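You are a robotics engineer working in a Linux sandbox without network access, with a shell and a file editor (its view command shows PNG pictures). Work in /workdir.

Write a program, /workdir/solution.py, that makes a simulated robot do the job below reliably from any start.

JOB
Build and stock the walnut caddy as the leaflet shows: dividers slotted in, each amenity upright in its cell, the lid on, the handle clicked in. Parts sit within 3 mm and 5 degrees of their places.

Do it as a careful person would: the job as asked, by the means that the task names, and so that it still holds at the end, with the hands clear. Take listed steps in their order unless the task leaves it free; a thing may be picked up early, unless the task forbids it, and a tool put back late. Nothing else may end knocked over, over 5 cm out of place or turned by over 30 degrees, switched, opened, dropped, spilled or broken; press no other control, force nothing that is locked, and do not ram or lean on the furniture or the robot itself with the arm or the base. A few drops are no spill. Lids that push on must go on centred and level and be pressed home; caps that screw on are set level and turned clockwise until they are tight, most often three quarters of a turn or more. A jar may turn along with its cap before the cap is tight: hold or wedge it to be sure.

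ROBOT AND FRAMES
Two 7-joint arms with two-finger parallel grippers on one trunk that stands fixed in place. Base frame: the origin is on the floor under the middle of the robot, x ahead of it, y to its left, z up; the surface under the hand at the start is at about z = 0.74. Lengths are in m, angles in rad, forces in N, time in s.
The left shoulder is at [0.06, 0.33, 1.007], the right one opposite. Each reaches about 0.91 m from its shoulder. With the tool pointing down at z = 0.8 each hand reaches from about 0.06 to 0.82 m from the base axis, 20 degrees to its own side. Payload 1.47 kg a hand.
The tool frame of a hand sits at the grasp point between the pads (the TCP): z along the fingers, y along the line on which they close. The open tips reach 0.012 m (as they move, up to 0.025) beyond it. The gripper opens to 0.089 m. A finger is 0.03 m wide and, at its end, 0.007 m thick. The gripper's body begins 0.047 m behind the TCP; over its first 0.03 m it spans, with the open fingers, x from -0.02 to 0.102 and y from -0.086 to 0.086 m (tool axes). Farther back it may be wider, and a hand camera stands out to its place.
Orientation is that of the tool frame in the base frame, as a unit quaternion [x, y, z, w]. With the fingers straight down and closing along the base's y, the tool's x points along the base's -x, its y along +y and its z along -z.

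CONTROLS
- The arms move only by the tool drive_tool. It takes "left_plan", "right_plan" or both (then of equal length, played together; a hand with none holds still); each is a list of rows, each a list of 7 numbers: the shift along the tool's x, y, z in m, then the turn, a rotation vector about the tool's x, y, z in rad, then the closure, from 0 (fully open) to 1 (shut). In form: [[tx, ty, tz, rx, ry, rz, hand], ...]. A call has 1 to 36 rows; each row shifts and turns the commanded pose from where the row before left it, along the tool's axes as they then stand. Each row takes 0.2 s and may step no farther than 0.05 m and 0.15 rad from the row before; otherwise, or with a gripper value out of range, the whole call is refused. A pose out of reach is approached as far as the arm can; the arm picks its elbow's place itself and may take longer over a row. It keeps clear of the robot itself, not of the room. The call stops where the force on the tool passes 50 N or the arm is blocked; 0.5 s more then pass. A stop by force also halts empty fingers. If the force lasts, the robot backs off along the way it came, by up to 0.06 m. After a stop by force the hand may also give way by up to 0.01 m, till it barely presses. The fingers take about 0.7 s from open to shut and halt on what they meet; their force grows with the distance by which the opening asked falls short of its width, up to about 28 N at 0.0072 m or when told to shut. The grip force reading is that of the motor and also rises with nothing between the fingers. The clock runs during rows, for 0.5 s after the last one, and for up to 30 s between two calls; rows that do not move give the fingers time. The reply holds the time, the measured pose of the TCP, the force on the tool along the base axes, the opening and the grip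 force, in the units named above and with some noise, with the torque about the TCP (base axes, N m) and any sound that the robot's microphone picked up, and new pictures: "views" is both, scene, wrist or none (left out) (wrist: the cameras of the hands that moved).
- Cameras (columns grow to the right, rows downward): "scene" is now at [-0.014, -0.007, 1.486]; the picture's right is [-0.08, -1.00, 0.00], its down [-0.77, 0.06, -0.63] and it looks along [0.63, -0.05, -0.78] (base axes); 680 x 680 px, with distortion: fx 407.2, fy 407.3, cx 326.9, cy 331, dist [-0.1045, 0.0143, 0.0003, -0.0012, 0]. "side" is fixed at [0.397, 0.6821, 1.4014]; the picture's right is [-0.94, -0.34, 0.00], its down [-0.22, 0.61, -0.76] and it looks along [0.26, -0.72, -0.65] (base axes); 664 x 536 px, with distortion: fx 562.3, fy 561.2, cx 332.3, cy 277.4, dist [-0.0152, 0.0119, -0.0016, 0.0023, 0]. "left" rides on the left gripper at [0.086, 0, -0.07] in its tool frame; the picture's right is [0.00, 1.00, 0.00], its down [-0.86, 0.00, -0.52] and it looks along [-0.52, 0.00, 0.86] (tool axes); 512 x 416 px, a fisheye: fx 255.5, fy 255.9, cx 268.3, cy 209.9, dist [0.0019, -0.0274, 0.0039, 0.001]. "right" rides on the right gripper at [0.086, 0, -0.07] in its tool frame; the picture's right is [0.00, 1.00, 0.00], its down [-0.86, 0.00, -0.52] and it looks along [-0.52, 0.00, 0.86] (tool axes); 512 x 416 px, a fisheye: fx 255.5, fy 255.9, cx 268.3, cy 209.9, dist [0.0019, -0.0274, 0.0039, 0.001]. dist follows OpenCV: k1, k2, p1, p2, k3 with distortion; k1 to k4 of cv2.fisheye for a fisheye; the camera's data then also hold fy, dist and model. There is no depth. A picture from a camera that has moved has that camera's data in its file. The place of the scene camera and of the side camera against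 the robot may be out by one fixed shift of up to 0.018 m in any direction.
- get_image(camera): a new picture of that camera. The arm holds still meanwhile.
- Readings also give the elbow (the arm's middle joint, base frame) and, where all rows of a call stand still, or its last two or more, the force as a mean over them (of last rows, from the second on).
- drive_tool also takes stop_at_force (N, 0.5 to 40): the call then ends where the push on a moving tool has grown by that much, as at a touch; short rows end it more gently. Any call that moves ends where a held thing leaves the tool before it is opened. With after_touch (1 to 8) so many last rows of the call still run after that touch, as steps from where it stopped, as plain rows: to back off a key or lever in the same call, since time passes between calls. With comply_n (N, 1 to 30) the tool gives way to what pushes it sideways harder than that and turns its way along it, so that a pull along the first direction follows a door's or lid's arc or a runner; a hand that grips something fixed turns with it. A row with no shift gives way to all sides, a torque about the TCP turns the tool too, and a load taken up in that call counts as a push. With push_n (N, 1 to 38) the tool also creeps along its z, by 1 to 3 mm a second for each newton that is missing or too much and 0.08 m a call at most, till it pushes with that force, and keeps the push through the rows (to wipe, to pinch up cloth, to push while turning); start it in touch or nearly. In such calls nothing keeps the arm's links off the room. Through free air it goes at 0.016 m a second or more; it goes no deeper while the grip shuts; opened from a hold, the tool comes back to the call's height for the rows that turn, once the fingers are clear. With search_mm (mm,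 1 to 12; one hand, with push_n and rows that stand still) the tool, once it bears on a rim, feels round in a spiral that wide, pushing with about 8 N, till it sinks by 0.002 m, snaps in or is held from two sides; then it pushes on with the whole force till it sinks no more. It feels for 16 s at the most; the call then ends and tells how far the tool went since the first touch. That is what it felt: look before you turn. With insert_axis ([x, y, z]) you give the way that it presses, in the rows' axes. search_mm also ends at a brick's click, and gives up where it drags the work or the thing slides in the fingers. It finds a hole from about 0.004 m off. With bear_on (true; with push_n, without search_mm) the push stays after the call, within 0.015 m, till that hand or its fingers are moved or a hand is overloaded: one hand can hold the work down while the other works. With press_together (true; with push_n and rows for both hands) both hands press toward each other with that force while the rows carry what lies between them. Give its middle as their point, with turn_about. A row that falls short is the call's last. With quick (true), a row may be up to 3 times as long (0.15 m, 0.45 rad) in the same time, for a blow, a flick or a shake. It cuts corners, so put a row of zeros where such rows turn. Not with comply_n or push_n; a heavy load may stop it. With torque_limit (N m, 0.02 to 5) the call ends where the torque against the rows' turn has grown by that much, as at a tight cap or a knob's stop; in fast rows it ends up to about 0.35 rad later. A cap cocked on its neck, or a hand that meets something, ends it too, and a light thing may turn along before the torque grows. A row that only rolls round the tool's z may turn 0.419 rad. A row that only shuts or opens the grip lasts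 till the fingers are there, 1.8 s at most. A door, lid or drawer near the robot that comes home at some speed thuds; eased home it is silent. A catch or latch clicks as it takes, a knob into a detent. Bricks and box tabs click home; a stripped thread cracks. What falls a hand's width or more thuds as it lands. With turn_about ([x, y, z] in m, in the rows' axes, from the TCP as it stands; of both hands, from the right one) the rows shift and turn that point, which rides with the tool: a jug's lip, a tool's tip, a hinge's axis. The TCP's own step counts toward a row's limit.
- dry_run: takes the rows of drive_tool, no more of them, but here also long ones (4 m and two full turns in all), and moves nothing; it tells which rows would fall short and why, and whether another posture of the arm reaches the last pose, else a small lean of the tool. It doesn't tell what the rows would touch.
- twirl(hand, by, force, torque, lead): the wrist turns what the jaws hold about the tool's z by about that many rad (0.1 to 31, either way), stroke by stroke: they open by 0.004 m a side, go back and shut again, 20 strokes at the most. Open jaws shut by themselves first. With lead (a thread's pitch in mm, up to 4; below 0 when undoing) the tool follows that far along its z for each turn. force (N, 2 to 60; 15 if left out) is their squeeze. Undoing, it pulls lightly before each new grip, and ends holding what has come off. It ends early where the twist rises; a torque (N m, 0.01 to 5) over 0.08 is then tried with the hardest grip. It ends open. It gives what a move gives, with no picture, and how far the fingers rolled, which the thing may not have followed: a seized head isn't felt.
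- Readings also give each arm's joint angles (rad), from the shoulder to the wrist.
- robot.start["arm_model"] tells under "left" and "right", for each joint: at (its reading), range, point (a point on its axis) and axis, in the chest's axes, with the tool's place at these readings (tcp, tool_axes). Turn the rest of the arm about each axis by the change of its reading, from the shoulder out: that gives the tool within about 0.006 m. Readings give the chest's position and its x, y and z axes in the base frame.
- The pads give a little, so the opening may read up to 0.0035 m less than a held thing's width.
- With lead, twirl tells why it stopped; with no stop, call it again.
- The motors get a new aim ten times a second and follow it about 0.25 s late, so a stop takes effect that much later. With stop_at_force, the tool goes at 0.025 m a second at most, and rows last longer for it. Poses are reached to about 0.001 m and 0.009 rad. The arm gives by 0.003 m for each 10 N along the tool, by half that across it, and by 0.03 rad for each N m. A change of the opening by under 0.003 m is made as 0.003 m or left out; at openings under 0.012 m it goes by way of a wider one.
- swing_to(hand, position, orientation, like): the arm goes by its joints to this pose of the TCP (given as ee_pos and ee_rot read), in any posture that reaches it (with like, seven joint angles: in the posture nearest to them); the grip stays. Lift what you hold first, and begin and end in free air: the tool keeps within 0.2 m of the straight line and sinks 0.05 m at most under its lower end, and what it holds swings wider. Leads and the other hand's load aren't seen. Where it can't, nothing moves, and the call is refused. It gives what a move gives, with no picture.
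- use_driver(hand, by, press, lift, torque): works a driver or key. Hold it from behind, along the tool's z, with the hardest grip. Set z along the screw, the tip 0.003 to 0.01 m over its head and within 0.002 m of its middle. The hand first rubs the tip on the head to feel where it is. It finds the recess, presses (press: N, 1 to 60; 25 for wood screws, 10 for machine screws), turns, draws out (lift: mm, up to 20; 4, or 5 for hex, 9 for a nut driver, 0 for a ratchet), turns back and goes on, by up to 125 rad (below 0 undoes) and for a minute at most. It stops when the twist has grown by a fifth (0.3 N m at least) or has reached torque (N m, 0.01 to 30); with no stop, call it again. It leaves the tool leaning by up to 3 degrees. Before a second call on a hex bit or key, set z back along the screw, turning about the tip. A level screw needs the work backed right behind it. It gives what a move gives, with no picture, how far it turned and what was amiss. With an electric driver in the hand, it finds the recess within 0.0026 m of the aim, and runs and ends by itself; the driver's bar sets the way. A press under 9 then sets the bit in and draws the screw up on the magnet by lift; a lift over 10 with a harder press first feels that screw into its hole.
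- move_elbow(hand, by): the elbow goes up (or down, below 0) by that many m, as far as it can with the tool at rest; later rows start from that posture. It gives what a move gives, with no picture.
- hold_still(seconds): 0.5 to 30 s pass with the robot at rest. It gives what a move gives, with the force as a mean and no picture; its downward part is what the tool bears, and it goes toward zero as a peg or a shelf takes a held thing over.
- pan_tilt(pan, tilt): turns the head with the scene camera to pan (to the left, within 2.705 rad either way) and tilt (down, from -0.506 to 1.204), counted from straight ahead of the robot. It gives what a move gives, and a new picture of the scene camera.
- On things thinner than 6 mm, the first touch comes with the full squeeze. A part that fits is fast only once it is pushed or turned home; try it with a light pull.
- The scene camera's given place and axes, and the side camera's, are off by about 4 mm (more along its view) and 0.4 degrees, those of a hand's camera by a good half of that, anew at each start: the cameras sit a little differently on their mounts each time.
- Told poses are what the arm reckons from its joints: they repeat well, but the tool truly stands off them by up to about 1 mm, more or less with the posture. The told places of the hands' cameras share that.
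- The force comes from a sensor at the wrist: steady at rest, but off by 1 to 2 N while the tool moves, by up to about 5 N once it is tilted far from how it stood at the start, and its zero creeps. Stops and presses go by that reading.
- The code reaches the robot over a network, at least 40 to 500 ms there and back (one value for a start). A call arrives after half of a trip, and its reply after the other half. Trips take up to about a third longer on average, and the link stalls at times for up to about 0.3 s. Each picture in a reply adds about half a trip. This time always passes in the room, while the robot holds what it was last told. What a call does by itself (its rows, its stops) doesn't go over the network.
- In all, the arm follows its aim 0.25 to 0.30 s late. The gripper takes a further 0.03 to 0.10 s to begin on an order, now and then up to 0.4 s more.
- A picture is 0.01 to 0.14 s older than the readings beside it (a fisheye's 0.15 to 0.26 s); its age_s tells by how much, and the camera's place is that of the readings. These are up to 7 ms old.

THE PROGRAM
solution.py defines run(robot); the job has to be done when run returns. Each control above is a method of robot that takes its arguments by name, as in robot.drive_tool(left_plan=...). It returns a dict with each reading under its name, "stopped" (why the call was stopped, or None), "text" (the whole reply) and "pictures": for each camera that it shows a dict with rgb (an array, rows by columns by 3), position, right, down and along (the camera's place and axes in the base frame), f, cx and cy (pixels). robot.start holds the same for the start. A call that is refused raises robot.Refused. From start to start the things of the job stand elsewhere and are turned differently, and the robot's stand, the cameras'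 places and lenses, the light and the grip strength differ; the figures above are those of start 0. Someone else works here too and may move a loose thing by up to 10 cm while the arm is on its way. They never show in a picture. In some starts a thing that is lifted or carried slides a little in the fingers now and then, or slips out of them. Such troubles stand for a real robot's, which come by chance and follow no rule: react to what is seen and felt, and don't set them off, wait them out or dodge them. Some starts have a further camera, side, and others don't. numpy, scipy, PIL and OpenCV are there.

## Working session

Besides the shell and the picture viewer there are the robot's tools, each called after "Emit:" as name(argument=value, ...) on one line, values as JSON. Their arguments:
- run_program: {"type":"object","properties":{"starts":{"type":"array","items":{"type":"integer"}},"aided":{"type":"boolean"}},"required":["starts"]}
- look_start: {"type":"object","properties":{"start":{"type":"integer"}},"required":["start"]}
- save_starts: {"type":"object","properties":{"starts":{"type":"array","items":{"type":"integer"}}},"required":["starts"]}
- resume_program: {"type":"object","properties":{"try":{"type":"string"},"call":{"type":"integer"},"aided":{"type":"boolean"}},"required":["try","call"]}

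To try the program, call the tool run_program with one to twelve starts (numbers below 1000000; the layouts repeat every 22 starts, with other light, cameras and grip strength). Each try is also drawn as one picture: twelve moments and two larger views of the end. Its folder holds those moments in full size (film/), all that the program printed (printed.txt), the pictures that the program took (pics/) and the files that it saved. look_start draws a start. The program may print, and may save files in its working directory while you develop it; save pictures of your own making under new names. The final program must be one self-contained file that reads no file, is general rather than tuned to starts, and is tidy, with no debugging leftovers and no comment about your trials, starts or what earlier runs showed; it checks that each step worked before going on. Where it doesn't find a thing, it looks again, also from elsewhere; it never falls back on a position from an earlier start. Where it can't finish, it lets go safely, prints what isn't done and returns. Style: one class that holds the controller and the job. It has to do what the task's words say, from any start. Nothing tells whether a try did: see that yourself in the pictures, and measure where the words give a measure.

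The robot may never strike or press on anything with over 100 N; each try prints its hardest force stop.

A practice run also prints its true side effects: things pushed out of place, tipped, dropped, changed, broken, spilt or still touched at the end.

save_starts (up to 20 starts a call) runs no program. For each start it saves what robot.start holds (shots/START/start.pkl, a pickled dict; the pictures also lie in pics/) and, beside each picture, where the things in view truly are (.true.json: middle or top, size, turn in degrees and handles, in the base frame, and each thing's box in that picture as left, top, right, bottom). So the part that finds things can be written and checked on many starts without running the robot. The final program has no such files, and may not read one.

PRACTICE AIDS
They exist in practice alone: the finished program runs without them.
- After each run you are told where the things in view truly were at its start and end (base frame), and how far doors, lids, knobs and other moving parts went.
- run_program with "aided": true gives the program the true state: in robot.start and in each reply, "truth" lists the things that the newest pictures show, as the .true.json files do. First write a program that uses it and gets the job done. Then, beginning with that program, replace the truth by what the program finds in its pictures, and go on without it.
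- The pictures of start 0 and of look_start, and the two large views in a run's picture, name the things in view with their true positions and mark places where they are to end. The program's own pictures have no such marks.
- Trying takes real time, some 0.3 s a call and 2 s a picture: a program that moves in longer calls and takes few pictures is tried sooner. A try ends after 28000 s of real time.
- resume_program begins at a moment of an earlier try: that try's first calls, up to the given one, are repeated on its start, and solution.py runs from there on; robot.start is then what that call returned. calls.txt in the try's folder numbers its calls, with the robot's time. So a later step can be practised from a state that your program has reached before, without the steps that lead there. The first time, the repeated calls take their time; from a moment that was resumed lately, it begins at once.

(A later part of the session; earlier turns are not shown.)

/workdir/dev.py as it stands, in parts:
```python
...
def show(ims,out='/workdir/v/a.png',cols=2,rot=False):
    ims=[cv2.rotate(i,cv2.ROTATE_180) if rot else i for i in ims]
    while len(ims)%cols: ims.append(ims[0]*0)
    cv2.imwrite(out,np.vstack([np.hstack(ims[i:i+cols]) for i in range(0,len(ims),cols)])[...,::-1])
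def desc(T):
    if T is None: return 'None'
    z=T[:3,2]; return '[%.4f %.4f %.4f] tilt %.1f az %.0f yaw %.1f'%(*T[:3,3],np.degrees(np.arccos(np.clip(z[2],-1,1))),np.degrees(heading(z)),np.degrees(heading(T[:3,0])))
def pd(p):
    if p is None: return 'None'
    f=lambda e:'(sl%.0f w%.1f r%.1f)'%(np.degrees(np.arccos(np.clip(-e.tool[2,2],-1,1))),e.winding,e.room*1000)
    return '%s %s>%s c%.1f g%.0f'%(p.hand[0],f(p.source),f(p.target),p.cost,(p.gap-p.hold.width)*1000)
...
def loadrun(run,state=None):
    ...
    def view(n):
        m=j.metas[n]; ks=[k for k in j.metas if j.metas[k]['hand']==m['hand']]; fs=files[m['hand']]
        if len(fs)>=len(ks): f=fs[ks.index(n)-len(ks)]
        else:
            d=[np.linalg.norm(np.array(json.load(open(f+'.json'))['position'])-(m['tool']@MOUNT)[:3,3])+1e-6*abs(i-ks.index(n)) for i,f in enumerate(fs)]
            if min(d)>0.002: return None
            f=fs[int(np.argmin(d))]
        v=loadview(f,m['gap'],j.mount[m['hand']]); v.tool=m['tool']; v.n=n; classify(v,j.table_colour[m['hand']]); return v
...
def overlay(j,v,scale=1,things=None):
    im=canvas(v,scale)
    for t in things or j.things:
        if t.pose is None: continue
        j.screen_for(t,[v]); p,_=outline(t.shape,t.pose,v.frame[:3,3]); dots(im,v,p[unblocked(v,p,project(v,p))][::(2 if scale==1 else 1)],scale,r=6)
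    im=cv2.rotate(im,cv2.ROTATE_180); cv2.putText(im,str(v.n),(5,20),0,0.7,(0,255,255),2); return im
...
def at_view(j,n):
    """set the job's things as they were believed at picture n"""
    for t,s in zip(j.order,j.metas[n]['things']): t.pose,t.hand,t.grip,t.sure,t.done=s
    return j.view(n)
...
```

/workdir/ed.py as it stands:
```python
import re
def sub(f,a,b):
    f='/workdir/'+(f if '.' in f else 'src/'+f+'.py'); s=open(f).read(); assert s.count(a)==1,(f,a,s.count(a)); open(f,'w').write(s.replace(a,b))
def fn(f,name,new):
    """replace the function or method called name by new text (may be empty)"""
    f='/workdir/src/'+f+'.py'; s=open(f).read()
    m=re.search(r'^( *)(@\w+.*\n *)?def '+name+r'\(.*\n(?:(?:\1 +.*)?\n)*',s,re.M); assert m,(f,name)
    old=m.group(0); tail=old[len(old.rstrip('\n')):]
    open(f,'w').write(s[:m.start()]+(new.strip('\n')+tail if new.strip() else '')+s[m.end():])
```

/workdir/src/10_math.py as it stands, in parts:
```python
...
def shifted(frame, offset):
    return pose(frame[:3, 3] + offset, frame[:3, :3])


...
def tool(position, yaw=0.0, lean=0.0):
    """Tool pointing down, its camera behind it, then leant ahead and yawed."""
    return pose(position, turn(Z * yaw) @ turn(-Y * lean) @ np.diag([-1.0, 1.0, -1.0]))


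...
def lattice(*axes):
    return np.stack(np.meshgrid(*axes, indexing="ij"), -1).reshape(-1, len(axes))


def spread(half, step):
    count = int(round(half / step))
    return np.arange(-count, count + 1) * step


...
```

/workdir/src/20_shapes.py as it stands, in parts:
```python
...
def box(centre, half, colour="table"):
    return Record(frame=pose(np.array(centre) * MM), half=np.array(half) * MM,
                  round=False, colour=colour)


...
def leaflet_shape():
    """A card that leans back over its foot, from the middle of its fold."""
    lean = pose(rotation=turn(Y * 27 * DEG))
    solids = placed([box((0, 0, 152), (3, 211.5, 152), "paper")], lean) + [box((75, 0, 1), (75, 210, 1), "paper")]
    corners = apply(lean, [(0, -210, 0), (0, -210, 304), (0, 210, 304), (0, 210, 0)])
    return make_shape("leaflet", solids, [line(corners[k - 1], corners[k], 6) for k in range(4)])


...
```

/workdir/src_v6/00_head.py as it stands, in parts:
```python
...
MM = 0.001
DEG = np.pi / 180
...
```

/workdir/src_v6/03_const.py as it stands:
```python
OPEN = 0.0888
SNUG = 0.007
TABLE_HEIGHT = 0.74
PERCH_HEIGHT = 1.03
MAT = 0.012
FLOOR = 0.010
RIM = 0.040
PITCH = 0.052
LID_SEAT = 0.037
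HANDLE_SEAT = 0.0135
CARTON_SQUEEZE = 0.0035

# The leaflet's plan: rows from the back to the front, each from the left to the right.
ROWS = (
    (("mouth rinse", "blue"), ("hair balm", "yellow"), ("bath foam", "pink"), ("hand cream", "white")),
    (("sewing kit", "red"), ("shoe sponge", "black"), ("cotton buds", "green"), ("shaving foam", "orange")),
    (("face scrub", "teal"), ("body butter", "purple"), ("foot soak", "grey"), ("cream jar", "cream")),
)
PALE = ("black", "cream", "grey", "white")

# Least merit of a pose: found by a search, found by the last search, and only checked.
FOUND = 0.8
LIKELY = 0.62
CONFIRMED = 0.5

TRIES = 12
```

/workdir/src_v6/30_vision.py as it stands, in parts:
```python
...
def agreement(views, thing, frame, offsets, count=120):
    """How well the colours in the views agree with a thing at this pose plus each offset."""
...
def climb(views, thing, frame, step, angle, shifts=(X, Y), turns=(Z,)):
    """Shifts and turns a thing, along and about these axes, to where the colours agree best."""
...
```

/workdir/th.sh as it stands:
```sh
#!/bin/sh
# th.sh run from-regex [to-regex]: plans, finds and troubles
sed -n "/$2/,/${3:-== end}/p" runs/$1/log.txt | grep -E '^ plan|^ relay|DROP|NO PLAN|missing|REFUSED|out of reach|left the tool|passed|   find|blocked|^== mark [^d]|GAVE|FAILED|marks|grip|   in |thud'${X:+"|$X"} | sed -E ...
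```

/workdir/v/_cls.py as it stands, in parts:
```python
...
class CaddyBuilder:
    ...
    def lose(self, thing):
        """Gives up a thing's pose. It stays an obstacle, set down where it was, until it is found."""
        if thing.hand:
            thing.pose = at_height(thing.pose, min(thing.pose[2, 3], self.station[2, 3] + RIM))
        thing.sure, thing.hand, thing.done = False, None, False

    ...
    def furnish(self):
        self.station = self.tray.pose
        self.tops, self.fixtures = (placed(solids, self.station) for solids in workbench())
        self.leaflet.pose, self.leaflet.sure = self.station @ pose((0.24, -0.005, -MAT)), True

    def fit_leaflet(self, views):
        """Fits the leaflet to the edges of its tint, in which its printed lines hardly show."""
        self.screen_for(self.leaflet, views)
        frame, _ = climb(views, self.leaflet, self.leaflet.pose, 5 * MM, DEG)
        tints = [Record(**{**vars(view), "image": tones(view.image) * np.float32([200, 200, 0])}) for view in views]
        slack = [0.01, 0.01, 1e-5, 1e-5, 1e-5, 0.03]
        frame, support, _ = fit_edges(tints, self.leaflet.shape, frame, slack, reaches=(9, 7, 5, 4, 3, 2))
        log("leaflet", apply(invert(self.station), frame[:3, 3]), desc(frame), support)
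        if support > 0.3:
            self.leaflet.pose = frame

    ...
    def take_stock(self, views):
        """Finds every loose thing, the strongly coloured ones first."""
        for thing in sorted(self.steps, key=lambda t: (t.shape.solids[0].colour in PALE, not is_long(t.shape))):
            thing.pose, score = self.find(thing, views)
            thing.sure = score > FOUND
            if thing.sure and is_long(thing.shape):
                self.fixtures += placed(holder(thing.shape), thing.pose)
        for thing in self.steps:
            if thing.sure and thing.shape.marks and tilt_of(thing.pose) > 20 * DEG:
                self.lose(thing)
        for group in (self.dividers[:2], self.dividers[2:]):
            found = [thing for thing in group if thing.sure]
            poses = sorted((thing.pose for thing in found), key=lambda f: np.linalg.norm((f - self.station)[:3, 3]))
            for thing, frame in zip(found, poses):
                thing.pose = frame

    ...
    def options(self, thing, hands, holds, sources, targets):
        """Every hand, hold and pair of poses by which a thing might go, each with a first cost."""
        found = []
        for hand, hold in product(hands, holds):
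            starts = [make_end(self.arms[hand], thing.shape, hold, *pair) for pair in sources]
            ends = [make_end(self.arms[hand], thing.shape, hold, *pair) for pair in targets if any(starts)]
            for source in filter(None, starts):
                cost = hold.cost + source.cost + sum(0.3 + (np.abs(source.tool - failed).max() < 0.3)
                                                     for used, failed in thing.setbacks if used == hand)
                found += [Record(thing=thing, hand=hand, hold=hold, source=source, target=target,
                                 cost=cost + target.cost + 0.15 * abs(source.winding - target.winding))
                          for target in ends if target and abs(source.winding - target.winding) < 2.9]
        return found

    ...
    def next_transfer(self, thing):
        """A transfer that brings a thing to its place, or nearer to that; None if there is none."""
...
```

View /workdir/v/a.png

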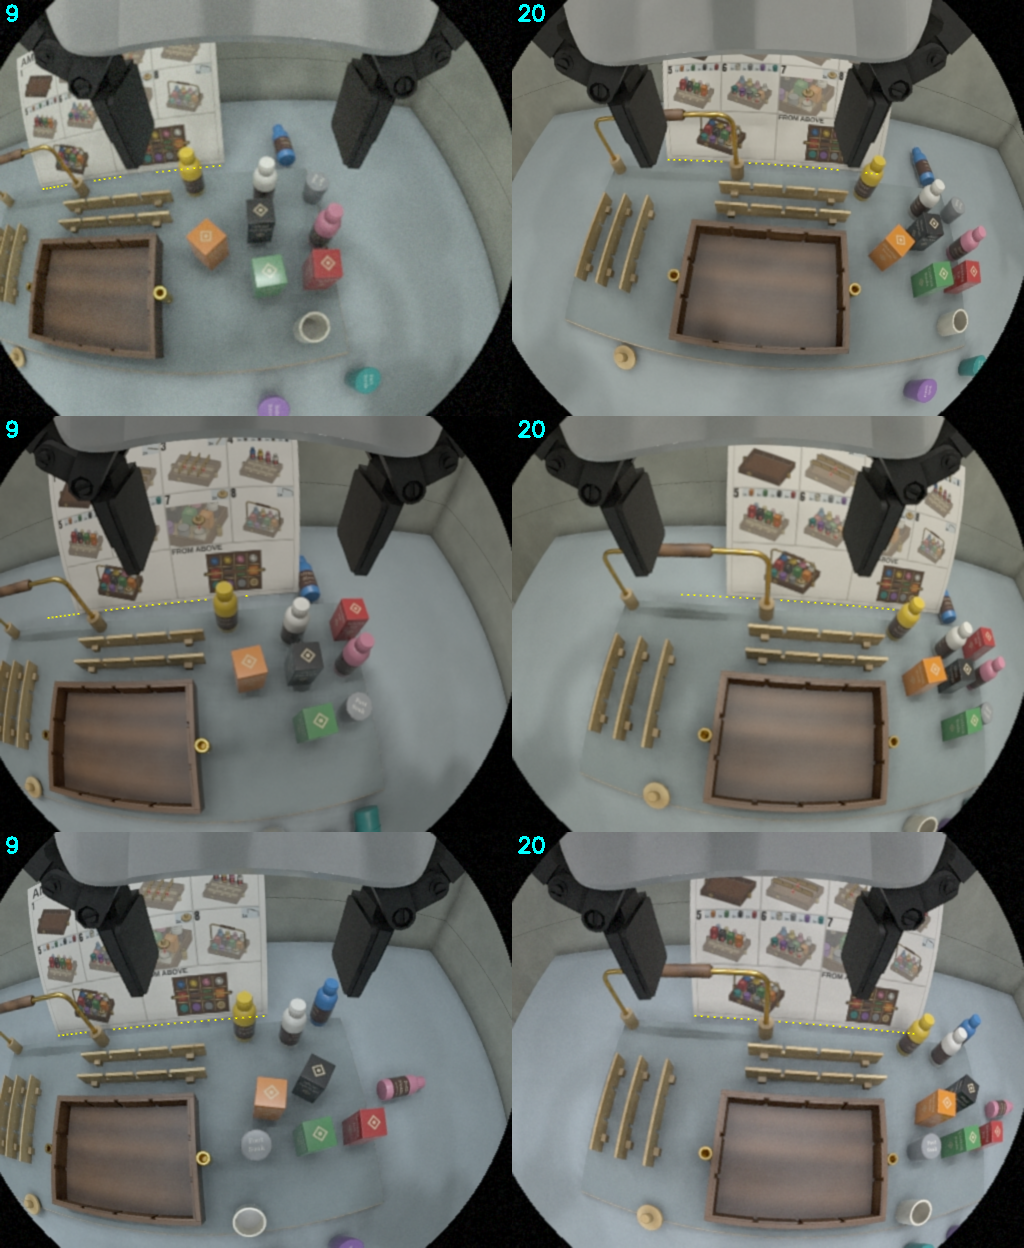

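```bash
cd /workdir; cat > e1.py <<'E'
from ed import *
sub('20_shapes','box((0, 0, 152), (3, 211.5, 152), "paper")','box((1.5, 0, 152), (2.5, 211, 152), "paper")')
sub('55_look','''        frame, _ = climb(views, self.leaflet, self.leaflet.pose, 5 * MM, DEG)
''','''        offsets = lattice(spread(0.02, 0.01), spread(0.2, 0.01), [0])
        best = offsets[agreement(views, self.leaflet, self.leaflet.pose, offsets, 600).argmax()]
        frame, _ = climb(views, self.leaflet, shifted(self.leaflet.pose, best), 3 * MM, DEG)
''')
E
python e1.py; cat > t.py <<'E'
from dev import *
import dev
ims=[]
for run in sorted(glob.glob('runs/024_*')+glob.glob('runs/023_*')+glob.glob('runs/020_*')):
    j=loadrun(run[5:]); ns=list(j.metas); first=next(n for n in ns if j.metas[n]['things'][2][0] is not None); old=j.leaflet.pose
    at_view(j,ns[0]); j.tray.pose=j.station; j.tray.sure=True; j.furnish(); V=[j.view(n) for n in ns if n<first]
    dev.log=lambda *a:print(run[5:],int(run.split('start')[1])%22,(a[1]*1000).round()[:2],a[2][-9:],round(a[3],2),end=' ')
    j.fit_leaflet(V); print(((j.leaflet.pose-old)[:2,3]*1000).round())
    if run.endswith(('104','103')): ims+=[overlay(j,V[n],1,[j.leaflet]) for n in (2,6)]
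show(ims,cols=2)
E
python t.py
```

```text
020_start45 1 [233. -18.] 9 yaw 0.1 0.64 [-0.  1.]
020_start56 12 [243.  -7.] 5 yaw 1.3 0.77 [-0.  1.]
020_start57 13 [240. -14.]  yaw -0.1 0.75 [-0.  1.]
020_start58 14 [247.  10.]  yaw -0.1 0.73 [-0. -1.]
020_start61 17 [241. -11.]  yaw -1.1 0.66 [-0.  0.]
020_start63 19 [242. -14.] 8 yaw 0.8 0.73 [-0.  3.]
023_start66 0 [242. -26.]  yaw -0.3 0.74 [-0. -4.]
023_start67 1 [232. -18.] 8 yaw 0.1 0.63 [-0.  1.]
023_start68 2 [235. -13.]  yaw -0.7 0.71 [-0. -0.]
023_start69 3 [232. -20.] 9 yaw 0.0 0.66 [-0. -1.]
023_start78 12 [243.  -6.] 2 yaw 1.3 0.77 [-0. -3.]
023_start80 14 [246.  10.]  yaw -0.2 0.79 [-0. -2.]
024_start100 12 [243.  -7.] 0 yaw 1.3 0.76 [-0. -0.]
024_start103 15 [236.  -3.] 7 yaw 0.6 0.52 [ 0. -1.]
024_start104 16 [243. -76.] 3 yaw 0.8 0.61 [  1. -87.]
024_start106 18 [242.  -9.]  yaw -0.6 0.75 [-0. -1.]
024_start108 20 [245.  -1.]  yaw -0.6 0.68 [-0. -1.]
024_start109 21 [243. -43.] 5 yaw 0.8 0.72 [-0. -8.]
024_start91 3 [232. -20.]  yaw -0.1 0.69 [-0.  0.]
024_start93 5 [231. -19.]  yaw -0.0 0.53 [-1. -1.]
024_start94 6 [241.   0.] 9 yaw 1.4 0.66 [-0. -1.]
024_start95 7 [243. -53.]  yaw -0.2 0.64 [ -0. -24.]
024_start96 8 [233. -20.] 1 yaw 0.0 0.73 [-0. -0.]
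024_start98 10 [244.  23.]  yaw -0.0 0.71 [-0.  6.]
```

View /workdir/v/a.png

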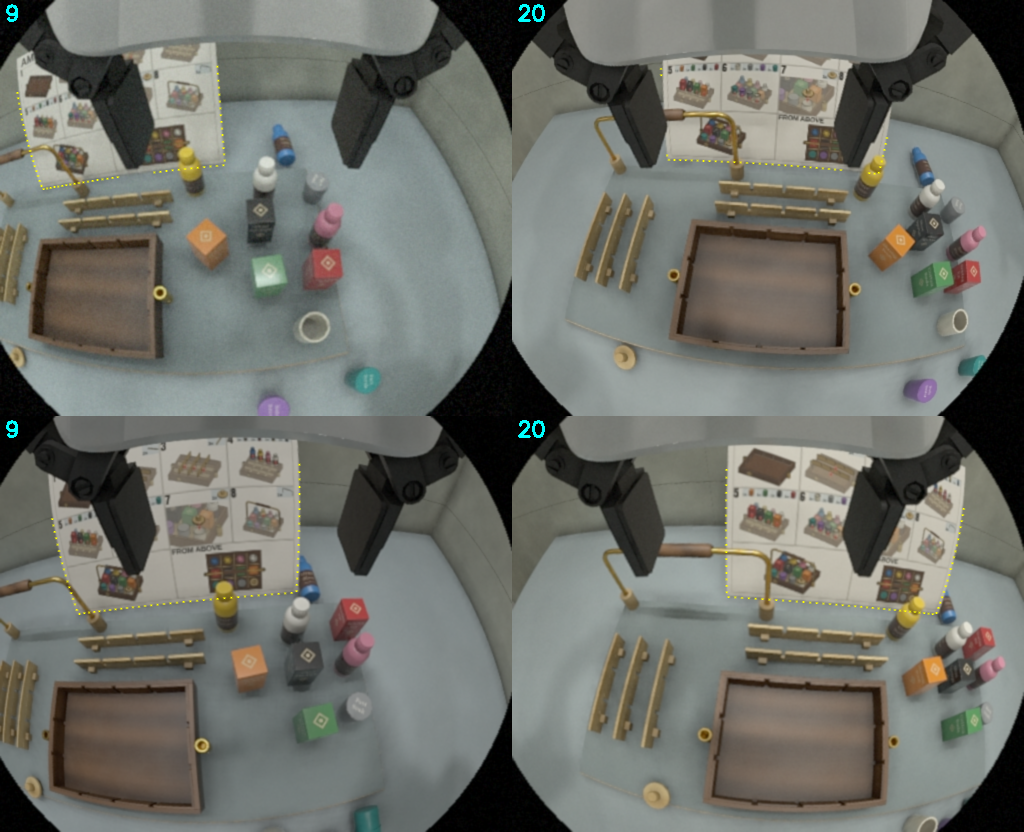

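```bash
cd /workdir; cat > e1.py <<'E'
from ed import *
sub('60_plan','''                cost = hold.cost + source.cost + sum(0.3 + (np.abs(source.tool - failed).max() < 0.3)
                                                     for used, failed in thing.setbacks if used == hand)
                found += [Record(thing=thing, hand=hand, hold=hold, source=source, target=target,
                                 cost=cost + target.cost + 0.15 * abs(source.winding - target.winding))
                          for target in ends if target and abs(source.winding - target.winding) < 2.9]
''','''                repeats = sum(np.abs(source.tool - before).max() < 0.3 for before in failed)
                cost = hold.cost + source.cost + 0.3 * len(failed) + repeats
                found += [Record(thing=thing, hand=hand, hold=hold, source=source, target=target,
                                 cost=cost + target.cost + 0.15 * abs(source.winding - target.winding))
                          for target in ends if target and repeats < 3 and abs(source.winding - target.winding) < 2.9]
''')
sub('60_plan','''            for source in filter(None, starts):
''','''            failed = [before for used, before in thing.setbacks if used == hand]
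            for source in filter(None, starts):
''')
sub('70_job','''            self.lose(thing)
        elif not self.transfer''','''            thing.setbacks.clear()
            self.lose(thing)
        elif not self.transfer''')
E
python e1.py; cat > t.py <<'E'
from dev import *
run='024_start104'
j=loadrun(run); ns=list(j.metas); first_=next(n for n in ns if j.metas[n]['things'][2][0] is not None)
at_view(j,ns[0]); j.tray.pose=j.station; j.tray.sure=True; j.furnish(); V=[j.view(n) for n in ns if n<first_]; j.fit_leaflet(V); L=j.leaflet.pose
j=loadrun(run); at_view(j,215); j.leaflet.pose=L; t=j.amenities[0]; print(desc(t.pose))
for dy in (0,-0.003,0.003,-0.007):
  t.setbacks=[]; t.tries=1; P=t.pose; t.pose=shifted(P,Y*dy); t0=time.time(); p=j.next_transfer(t); print(p and (p.thing.name,p.purpose,pd(p),p.source.tool[:3,3],desc(p.target.frame)),'%.1fs'%(time.time()-t0)); t.pose=P
E
python t.py; N=30 W=100 ./th.sh 024_start98 "mark short divider call [0-9]* t[45]" "mark mouth" | grep -v "^marks\|^grip" | tail -14;  N=30 W=100 ./th.sh 024_start108 "mark hair" "mark bath" | grep -v "^marks\|^grip"
```

```text
leaflet [ 0.2432 -0.0762 -0.012 ] [0.8001 -0.0221 0.7383] tilt 0.0 az 63 yaw 0.8 0.6089860352155434
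[0.7778 -0.2497 0.7572] tilt 90.6 az -0 yaw 178.2
('sewing kit', 'aside', 'r (sl0 w3.3 r20.2)>(sl0 w3.0 r30.0) c0.2 g22', array([ 0.711 , -0.2874,  0.8305]), '[0.3500 0.0500 0.7383] tilt 0.0 az 0 yaw -120.0') 1.1s
('sewing kit', 'aside', 'r (sl0 w3.3 r20.2)>(sl0 w3.0 r30.0) c0.2 g22', array([ 0.711 , -0.2874,  0.8305]), '[0.3500 0.0500 0.7383] tilt 0.0 az 0 yaw -120.0') 1.1s
('sewing kit', 'aside', 'r (sl0 w3.3 r20.2)>(sl0 w3.0 r30.0) c0.2 g22', array([ 0.711 , -0.2874,  0.8305]), '[0.3500 0.0500 0.7383] tilt 0.0 az 0 yaw -120.0') 1.1s
('sewing kit', 'aside', 'r (sl0 w3.3 r20.2)>(sl0 w3.0 r30.0) c0.2 g22', array([ 0.711 , -0.2874,  0.8305]), '[0.3500 0.0500 0.7383] tilt 0.0 az 0 yaw -120.0') 1.1s
plan SD home l (sl0 w3.1 r12.7)>(sl0 w3.6 r8.6) c0.3 g22
== mark SD call 217 t476 cpu 102
plan mouth rinse home r (sl36 w4.5 r2.7)>(sl55 w3.0 r1.6) c4.0 g22
#227 t503 r [.722, -.300, .890] gap 0.0 22.5 stopped in row 5 (right hand): the held thing left the 
find mouth rinse 3 [.705 -.302 .771] tilt 76.0 yaw 95.1 DOWN 1.08
plan mouth rinse aside r (sl14 w4.3 r6.9)>(sl0 w5.5 r6.5) c1.5 g22
in [0. 0. 0.] [1. 0.3 0.7]
plan mouth rinse home r (sl54 w1.8 r3.8)>(sl35 w1.4 r6.2) c3.2 g22
in [0. 0. 0.] [0.3 0.1 2.8]
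plan mouth rinse home l (sl0 w0.9 r30.0)>(sl0 w0.9 r30.0) c0.1 g22
in [0. 0. 0.] [ 1.4 -0.4 0.4]
plan mouth rinse home l (sl0 w0.9 r30.0)>(sl0 w0.9 r30.0) c0.1 g22
in [0. 0. 0.] [ 0.9 -1.6 0.8]
== mark mouth rinse call 298 t653 cpu 110
== mark hair balm call 245 t559 cpu 91
plan bath foam home r (sl0 w0.8 r30.0)>(sl0 w0.8 r12.7) c0.1 g22
missing shoe sponge .0839606593397796
find shoe sponge 3 [.624 -.263 .752] tilt 0.1 yaw 7.9 1.09
plan bath foam home r (sl0 w1.3 r29.9)>(sl0 w1.3 r15.6) c0.4 g22
#259 t590 r [0.63, -.339, .899] gap 0.0 15.1 stopped in row 5 (right hand): the held thing left the 
find bath foam 3 [.638 -.339 .753] tilt 0.0 yaw -0.0 1.21
plan bath foam home r (sl0 w1.8 r30.0)>(sl0 w1.8 r23.3) c0.7 g22
#272 t617 r [.638, -.339, .939] gap 0.0 21.4 stopped in row 9 (right hand): the held thing left the 
find bath foam 3 [.640 -.338 .752] tilt 0.0 yaw -0.0 1.21
plan bath foam home r (sl0 w2.3 r30.0)>(sl0 w2.3 r22.9) c1.0 g22
in [0. 0. 0.] [ 1.6 -0. 0.6]
== mark bath foam call 293 t659 cpu 99
```

```bash
cd /workdir && ls && wc -l src/* && cat build.sh && cat m4.py && cat devwrap.py 2>/dev/null | head -100
```

```text
__pycache__
base.py
build.sh
cam.py
col.py
dev.py
devwrap.py
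drop.py
e1.py
ed.py
ends.py
ev.py
ev.sh
ev2.py
fin.py
k.py
lg.sh
lgf.sh
m1.py
m10.py
m2.py
m3.py
m4.py
m5.py
m6.py
m7.py
m8.py
m9.py
mkcol.sh
mont.py
pics
plantest.py
runs
samples.py
shots
solution.py
src
src_v5
src_v6
start0
t.py
t2.py
t3.py
th.sh
tr.py
train.py
v
    15 src/00_head.py
    27 src/03_const.py
    51 src/05_colours.py
   223 src/10_math.py
   362 src/20_shapes.py
   371 src/30_vision.py
   228 src/50_class.py
   300 src/55_look.py
    94 src/60_plan.py
   250 src/65_carry.py
    95 src/70_job.py
  2016 total
#!/bin/sh
# build.sh main.py [try call]
cd /workdir
cat src/[0-8]*.py devwrap.py $1 > solution.py
if [ -n "$2" ]; then echo "RESUME=('$2',$3)" >> solution.py; fi
python -m py_compile solution.py && echo built
def main(j):
    if not RESUME:
        views=j.get_bearings()
        log('tray',desc(j.tray.pose),j.mount)
        j.take_stock(views)
        j.mark('stock')
    j.build()
    for h in HANDS: j.park(h)
    print('done',[t.tries for t in j.steps])


# ======================= development harness
import pickle, time, traceback, os
np.set_printoptions(precision=4, suppress=True, linewidth=220)
def desc(T):
    if T is None: return 'None'
    z=T[:3,2]; return '[%.4f %.4f %.4f] tilt %.1f az %.0f yaw %.1f'%(*T[:3,3],np.degrees(np.arccos(np.clip(abs(z[2]),-1,1))),np.degrees(heading(z)),np.degrees(heading(T[:3,0])))+(' DOWN' if z[2]<-0.05 else '')
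def pd(p):
    f=lambda e:'(sl%.0f w%.1f r%.1f)'%(np.degrees(np.arccos(-e.tool[2,2])),e.winding,e.room*1000)
    return '%s %s>%s c%.1f g%.0f'%(p.hand[0],f(p.source),f(p.target),p.cost,(p.gap-p.hold.width)*1000)
LOG=open('log.txt','w')
def log(*a):
    print(*a,file=LOG); LOG.flush()
def say(*a):
    print(*a); log(*a)
class Tap:
    def __init__(s,robot,n=0):
        s.r=robot; s.start=robot.start; s.Refused=robot.Refused; s.n=n; s.job=None; s.truth={}; s.verbose=True
    def err(s,h,r,k):
        if k!='drive_tool': return ''
        T=pose(r[h+'_ee_pos'],Rotation.from_quat(r[h+'_ee_rot']).as_matrix()); a=s.job.aim[h]
        return 'e[%.1f %.1f %.1f|%.0f %.0f %.0f]'%(*(T-a)[:3,3]*1000,*turn_between(a,T)*1000)
    def __getattr__(s,k):
        f=getattr(s.r,k)
        def call(**kw):
            try: r=f(**kw)
            except s.Refused as e:
                log('  REFUSED',k,e); raise
            s.n+=1
            for t in (r.get('truth') or {}).get('things',[]) if isinstance(r.get('truth'),dict) else (r.get('truth') or []): s.truth[t['name']]=t
            extra=[l for l in r['text'].split('\n') if l and not l.startswith(('clock','left_','right_','chest','head','left joints','right joints','stops so far'))]
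            h=kw.get('hand') or kw.get('camera') or ('left' if 'left_plan' in kw else 'right')
            if k!='get_image' and (s.verbose or r['stopped'] or extra):
                log('  #%d t%.0f %s %s'%(s.n,r['clock'],k[:5],h[0]),r[h+'_ee_pos'],s.err(h,r,k),'F',r[h+'_ft_force'],'T',[round(x,2) for x in r[h+'_ft_torque']],'gap',r[h+'_finger_gap'],r[h+'_finger_force'],r['stopped'] or '',' | '.join(extra)[:330],r[h+'_joint angles'] if r['stopped'] or 'reach' in r['text'] else '')
            return r
        return call
class Dev(CaddyBuilder):
    def look(self,hand):
        v=CaddyBuilder.look(self,hand); v.n=self.robot.n
        self.metas[v.n]=dict(hand=hand,tool=v.tool,gap=v.gap,things=[(t.pose,t.hand,t.grip,t.sure,t.done) for t in self.things],truth=self.reading.get('truth'))
        return v
    def state(self):
        return {k:v for k,v in vars(self).items() if k not in('robot','metas') and not callable(v)}
    def mark(self,tag):
        log('== mark %s call %d t%.0f cpu %.0f'%(tag,self.robot.n,self.reading['clock'],time.process_time()))
        st=self.state(); st['reading']={k:v for k,v in self.reading.items() if k!='pictures'}
        pickle.dump(st,open('state_%03d.pkl'%self.robot.n,'wb'))
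RESUME=None

def run(robot):
    job=Dev.__new__(Dev); job.metas={}
    if RESUME:
        have=max(n for n in range(RESUME[1]+1) if os.path.exists('/workdir/runs/%s/state_%03d.pkl'%(RESUME[0],n)))
        st=pickle.load(open('/workdir/runs/%s/state_%03d.pkl'%(RESUME[0],have),'rb'))
        job.__init__(Record(start=st['reading'])); job.robot=Tap(robot,RESUME[1]); job.reading.update(robot.start)
        for k,v in st.items():
            if k in vars(job) and k not in ('reading','things','tray','dividers','amenities','jar','lid','handle','steps','leaflet'): setattr(job,k,v)
        for a,b in zip(job.things,st['things']):
            a.sure=b.pose is not None
            for k in vars(a):
                if k not in ('name','shape','place') and hasattr(b,k): setattr(a,k,getattr(b,k))
        if have!=RESUME[1]:
            job.parked=set(); job.aim={h:job.tool_pose(h) for h in HANDS}; job.asked_gap={h:job.gap(h) for h in HANDS}
    else: job.__init__(Tap(robot))
    job.robot.job=job
    try: main(job)
    except RuntimeError as e: say('GAVE UP',e)
    except Exception: traceback.print_exc(file=__import__('sys').stdout)
    log('== end',job.robot.n,job.reading['clock'],time.process_time())
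    pickle.dump(dict(metas=job.metas,state=job.state()),open('metas.pkl','wb'))
```

```bash
cd /workdir && cat src/00_head.py src/03_const.py src/10_math.py; cut -c1-150 src/05_colours.py | head -14
```

```text
"""Builds and stocks the walnut amenity caddy with two arms and their hand cameras."""

import heapq
from functools import lru_cache
from itertools import product
from types import SimpleNamespace as Record

import cv2
import numpy as np
from scipy import ndimage
from scipy.spatial.transform import Rotation

MM = 0.001
DEG = np.pi / 180
HANDS = ("left", "right")
OPEN = 0.0888
SNUG = 0.007
TABLE_HEIGHT = 0.74
PERCH_HEIGHT = 1.03
PARK = (0.40, 0.42)
MAT = 0.012
FLOOR = 0.010
RIM = 0.040
PITCH = 0.052
LID_SEAT = 0.037
HANDLE_SEAT = 0.0135
CARTON_SQUEEZE = 0.0035

# The leaflet's plan: rows from the back to the front, each from the left to the right.
ROWS = (
    (("mouth rinse", "blue"), ("hair balm", "yellow"), ("bath foam", "pink"), ("hand cream", "white")),
    (("sewing kit", "red"), ("shoe sponge", "black"), ("cotton buds", "green"), ("shaving foam", "orange")),
    (("face scrub", "teal"), ("body butter", "purple"), ("foot soak", "grey"), ("cream jar", "cream")),
)
PALE = ("black", "cream", "grey", "white")

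# Least merit of a pose: found by a search, found by the last search, and only checked.
FOUND = 0.8
LIKELY = 0.62
CONFIRMED = 0.5

TRIES = 12

# ---------------------------------------------------------------- poses

X, Y, Z = np.eye(3)


def unit(v):
    return v / (np.linalg.norm(v, axis=-1, keepdims=True) + 1e-12)


def turn(vector):
    return cv2.Rodrigues(np.asarray(vector, float))[0]


def turn_between(start, end):
    """Rotation vector, in base axes, from one pose's orientation to another's."""
    return Rotation.from_matrix(end[:3, :3] @ start[:3, :3].T).as_rotvec()


def pose(position=(0, 0, 0), rotation=np.eye(3)):
    matrix = np.eye(4)
    matrix[:3, :3], matrix[:3, 3] = rotation, position
    return matrix


def invert(frame):
    return np.linalg.inv(frame)


def apply(frame, points):
    return np.asarray(points, float) @ frame[:3, :3].T + frame[:3, 3]


def shifted(frame, offset):
    return pose(frame[:3, 3] + offset, frame[:3, :3])


def at_height(frame, height):
    return shifted(frame, Z * (height - frame[2, 3]))


def turned(frame, vector, pivot):
    rotation = turn(vector)
    return pose(pivot + rotation @ (frame[:3, 3] - pivot), rotation @ frame[:3, :3])


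def heading(vector):
    return np.arctan2(vector[1], vector[0])


def tool(position, yaw=0.0, lean=0.0):
    """Tool pointing down, its camera behind it, then leant ahead and yawed."""
    return pose(position, turn(Z * yaw) @ turn(-Y * lean) @ np.diag([-1.0, 1.0, -1.0]))


def aimed(point, yaw, lean, distance):
    """A tool pose whose camera sees a point from this far, below the fingers in the picture."""
    frame = tool(point, yaw, lean)
    return shifted(frame, -frame[:3, :3] @ (np.array([0.086, 0, -0.07]) + distance * np.array([-0.39, 0, 0.92])))


def between(start, end, step, angle):
    """Poses on the straight way from start (left out) to end."""
    offset, vector = end[:3, 3] - start[:3, 3], turn_between(start, end)
    count = int(max(np.linalg.norm(offset) / step, np.linalg.norm(vector) / angle)) + 1
    return [pose(start[:3, 3] + offset * k / count, turn(vector * k / count) @ start[:3, :3])
            for k in range(1, count + 1)]


def along(poses, step, angle):
    return [p for a, b in zip(poses, poses[1:]) for p in between(a, b, step, angle)]


def lattice(*axes):
    return np.stack(np.meshgrid(*axes, indexing="ij"), -1).reshape(-1, len(axes))


def spread(half, step):
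    count = int(round(half / step))
    return np.arange(-count, count + 1) * step


# ---------------------------------------------------------------- arm kinematics

def make_arm(model, chest):
    axes = unit(np.array(model["axis"], float))
    skew = np.cross(np.eye(3)[None], axes[:, None])
    tcp = pose(model["tcp"], Rotation.from_matrix(np.array(model["tool_axes"]).T).as_matrix())
    low, high = np.array(model["range"]).T
    return Record(zero=np.array(model["at"]), points=np.array(model["point"]), axes=axes,
                  skew=skew, tcp=tcp, chest=chest, low=low, high=high)


def forward(arm, joints):
    """Tool poses, joint places and joint axes for a batch of postures."""
    frame = np.tile(arm.chest, (len(joints), 1, 1))
    link = np.tile(np.eye(4), (len(joints), 1, 1))
    points, axes = [], []
    for angle, point, axis, skew in zip((joints - arm.zero).T, arm.points, arm.axes, arm.skew):
        points.append(frame[:, :3, :3] @ point + frame[:, :3, 3])
        axes.append(frame[:, :3, :3] @ axis)
        angle = angle[:, None, None]
        link[:, :3, :3] = np.eye(3) + np.sin(angle) * skew + (1 - np.cos(angle)) * (skew @ skew)
        link[:, :3, 3] = point - link[:, :3, :3] @ point
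        frame = frame @ link
    return frame @ arm.tcp, np.stack(points, 1), np.stack(axes, 1)


def inverse(arm, joints, goal, rounds, locked=()):
    """Least joint motion toward a tool pose. Gives the postures and what they miss by."""
    for k in range(rounds + 1):
        frame, points, axes = forward(arm, joints)
        twist = Rotation.from_matrix(goal[:3, :3] @ frame[:, :3, :3].transpose(0, 2, 1))
        error = np.hstack([goal[:3, 3] - frame[:, :3, 3], 0.3 * twist.as_rotvec()])
        miss = np.linalg.norm(error, axis=1)
        if k == rounds or miss.max() < 3e-4:
            return joints, miss
        rates = np.concatenate([np.cross(axes, frame[:, None, :3, 3] - points), 0.3 * axes], 2)
        rates[:, list(locked)] = 0
        normal = rates.transpose(0, 2, 1) @ rates + 1e-4 * np.eye(6)
        step = (rates @ np.linalg.solve(normal, error[..., None]))[..., 0]
        joints = joints + step / np.maximum(1, np.abs(step).max(1, keepdims=True) / 0.4)


def shoulder(arm):
    return apply(arm.chest, arm.points[0])


def side_of(arm):
    return np.sign(shoulder(arm)[1])


def overreach(arm, goal):
    """By how much the wrist would have to be farther out than the straight arm allows."""
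    offset = goal[:3, 3] - 0.247 * goal[:3, 2] - shoulder(arm)
    axial = offset @ goal[:3, 2]
    return np.hypot(axial, np.sqrt(max(0.0, offset @ offset - axial ** 2)) - 0.076) - 0.646


def perch(arm, goal):
    """A pose like this one, high up and drawn back and in, where the arm is free to swing."""
    offset = (goal[:3, 3] - shoulder(arm)) * [1, 1, 0]
    span = np.clip(np.linalg.norm(offset), 0.38, 0.54)
    top = at_height(pose(shoulder(arm) + unit(offset) * span, goal[:3, :3]), PERCH_HEIGHT)
    wrist = apply(top, -0.29 * Z)[1]
    return shifted(top, Y * (np.clip(wrist, -0.49, 0.49) - wrist))


def azimuth(arm, point):
    return heading(point - shoulder(arm))


def winding(arm, goal):
    """How far the wrist is rolled from the end of its range at a tool pose, from 0 to a full turn."""
    yaw = heading(goal[:3, 1]) - np.pi / 2
    return side_of(arm) * (yaw - azimuth(arm, goal[:3, 3] - 0.247 * goal[:3, 2])) % (2 * np.pi)


def postures(arm, goal):
    """Postures with the elbow up that reach a tool pose."""
    swivel = -side_of(arm) * azimuth(arm, goal[:3, 3] - 0.247 * goal[:3, 2])
    seeds = np.array([[swivel - 0.8 * twist, 0.3, twist, 1.7, -0.3 * twist, bend, roll]
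                      for twist in (-0.6, -0.2, 0.2, 0.6, 1.0) for bend in (1.0, -0.3) for roll in (-2, 0, 2)])
    joints, miss = inverse(arm, seeds, goal, 20, locked=[2])
    joints = (joints[miss < MM] + np.pi) % (2 * np.pi) - np.pi
    return joints[np.unique(np.round(joints / 0.2), axis=0, return_index=True)[1]]


def link_room(arm, joints):
    """How far elbow and hand keep from the table, the walls, the shoulders and the parked hand, in units of 0.2 m."""
    frame, points, _ = forward(arm, joints)
    elbow, wrist = points[:, 3], points[:, 5]
    hand = np.stack([wrist, points[:, 6], frame[:, :3, 3]], 1)[:, :, None, :2]
    posts = np.array([shoulder(arm)[:2], shoulder(arm)[:2] * [1, -1], np.array(PARK) * [1, -side_of(arm)]])
    return 5 * np.min([wrist[:, 2] - TABLE_HEIGHT - 0.13, wrist[:, 0] - 0.08, elbow[:, 2] - 1.0,
                       0.56 - np.abs(elbow[:, 1]), side_of(arm) * elbow[:, 1] - 0.05,
                       (np.linalg.norm(hand - posts, axis=3) - [0.21, 0.25, 0.21]).min((1, 2))], 0)


def ease(arm, joints, path):
    """How far each posture keeps from all limits while it follows a path; below 0, it can't."""
    low = np.maximum(arm.low + 0.12, [-1.7, -0.9, -1.4, 0.55, -2.6, -1.2, -4])
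    high = np.minimum(arm.high - 0.12, [2.2, 1.7, 1.7, 2.85, 2.6, 2.5, 4])
    spare = np.full(len(joints), 0.6)
    for goal in along(path, 0.05, 0.2):
        before = joints
        joints, miss = inverse(arm, joints, goal, 4)
        spare = np.min([spare, (joints - low).min(1), (high - joints).min(1), 500 * (1.5 * MM - miss),
                        1.0 - np.abs(joints - before).max(1), link_room(arm, joints)], 0)
        if spare.max() < 0:
            break
    return spare


def overhead(arm, x, y, height=PERCH_HEIGHT):
    """A tool pose that points down here, facing ahead as nearly as the wrist's roll allows."""
    side = side_of(arm)
    return tool((x, y, height), side * max(0.0, side * azimuth(arm, np.array([x, y, 0])) + 0.45))


def backed(goal, height):
    """A tool pose drawn back from a hold: upward, but along the pads where these are tilted."""
    return shifted(goal, unit(Z - goal[2, 1] * goal[:3, 1]) * height)


def hover(arm, goal):
    """A pose over this one from which the camera has a good view, as far as the arm reaches."""
    poses = [backed(goal, height) for height in (0.06, 0.05, 0.04, 0.03)]
    return next((p for p in poses if overreach(arm, p) < -0.01), poses[-1])


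def make_end(arm, shape, hold, frame, cost):
    """One end of a transfer with what it costs the arm, or None where the arm can't be there."""
    goal = frame @ hold.tool
    slant, roll = np.arccos(np.clip(-goal[2, 2], -1, 1)), abs(goal[2, 1]) * (0.2 if is_long(shape) else 1)
    if slant > 58 * DEG or roll > (0.55 if shape.kind == "carton" else 0.3):
        return None
    spare, wound = -overreach(arm, backed(goal, 0.03)), winding(arm, goal)
    if spare < 5 * MM or abs(wound - np.pi) > np.pi - 0.3:
        return None
    cost += (0.8 * slant + 0.8 * slant ** 2 + 3 * roll + 0.03 * wound
             + max(0.0, 1 - spare / 0.03) + max(0.0, abs(wound - np.pi) - 2.5))
    return Record(frame=frame, tool=goal, cost=cost, winding=wound, room=None)

# How the colours show, as clusters of tones relative to the table: share, means, spreads, correlations.
COLOURS = {
    "table": ((0.84, 0, 0, -3, 1.1, 1.0, 13, 0.36, 0.27, 0.40),
              (0.09, 0, -1, -42, 1.2, 1.2, 21, 0.04, 0.09, 0.31),
              (0.04, 6, -11, -34, 1.5, 1.6, 14, -0.42, 0.33, 0.03),
              (0.03, 8, -9, -25, 4.5, 6.6, 24, -0.88, -0.12, 0.33)),
    "paper": ((0.65, 11, -7, 23, 0.9, 1.0, 12, -0.24, -0.07, 0.36),
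              (0.14, 26, -24, -86, 9.1, 10.7, 19, -0.44, -0.09, -0.19),
              (0.11, 18, -15, -23, 4.1, 4.9, 15, -0.56, -0.17, 0.05),
              (0.11, 8, -5, -17, 5.4, 4.6, 20, -0.92, -0.32, 0.40)),
    "blue": ((0.63, -48, 39, -49, 9.3, 3.6, 26, -0.87, 0.47, -0.39),
             (0.37, -46, 37, -100, 9.6, 4.5, 22, -0.64, 0.11, -0.21)),
    "yellow": ((0.92, 28, -124, -57, 2.4, 20.7, 36, -0.71, -0.67, 0.70),
```

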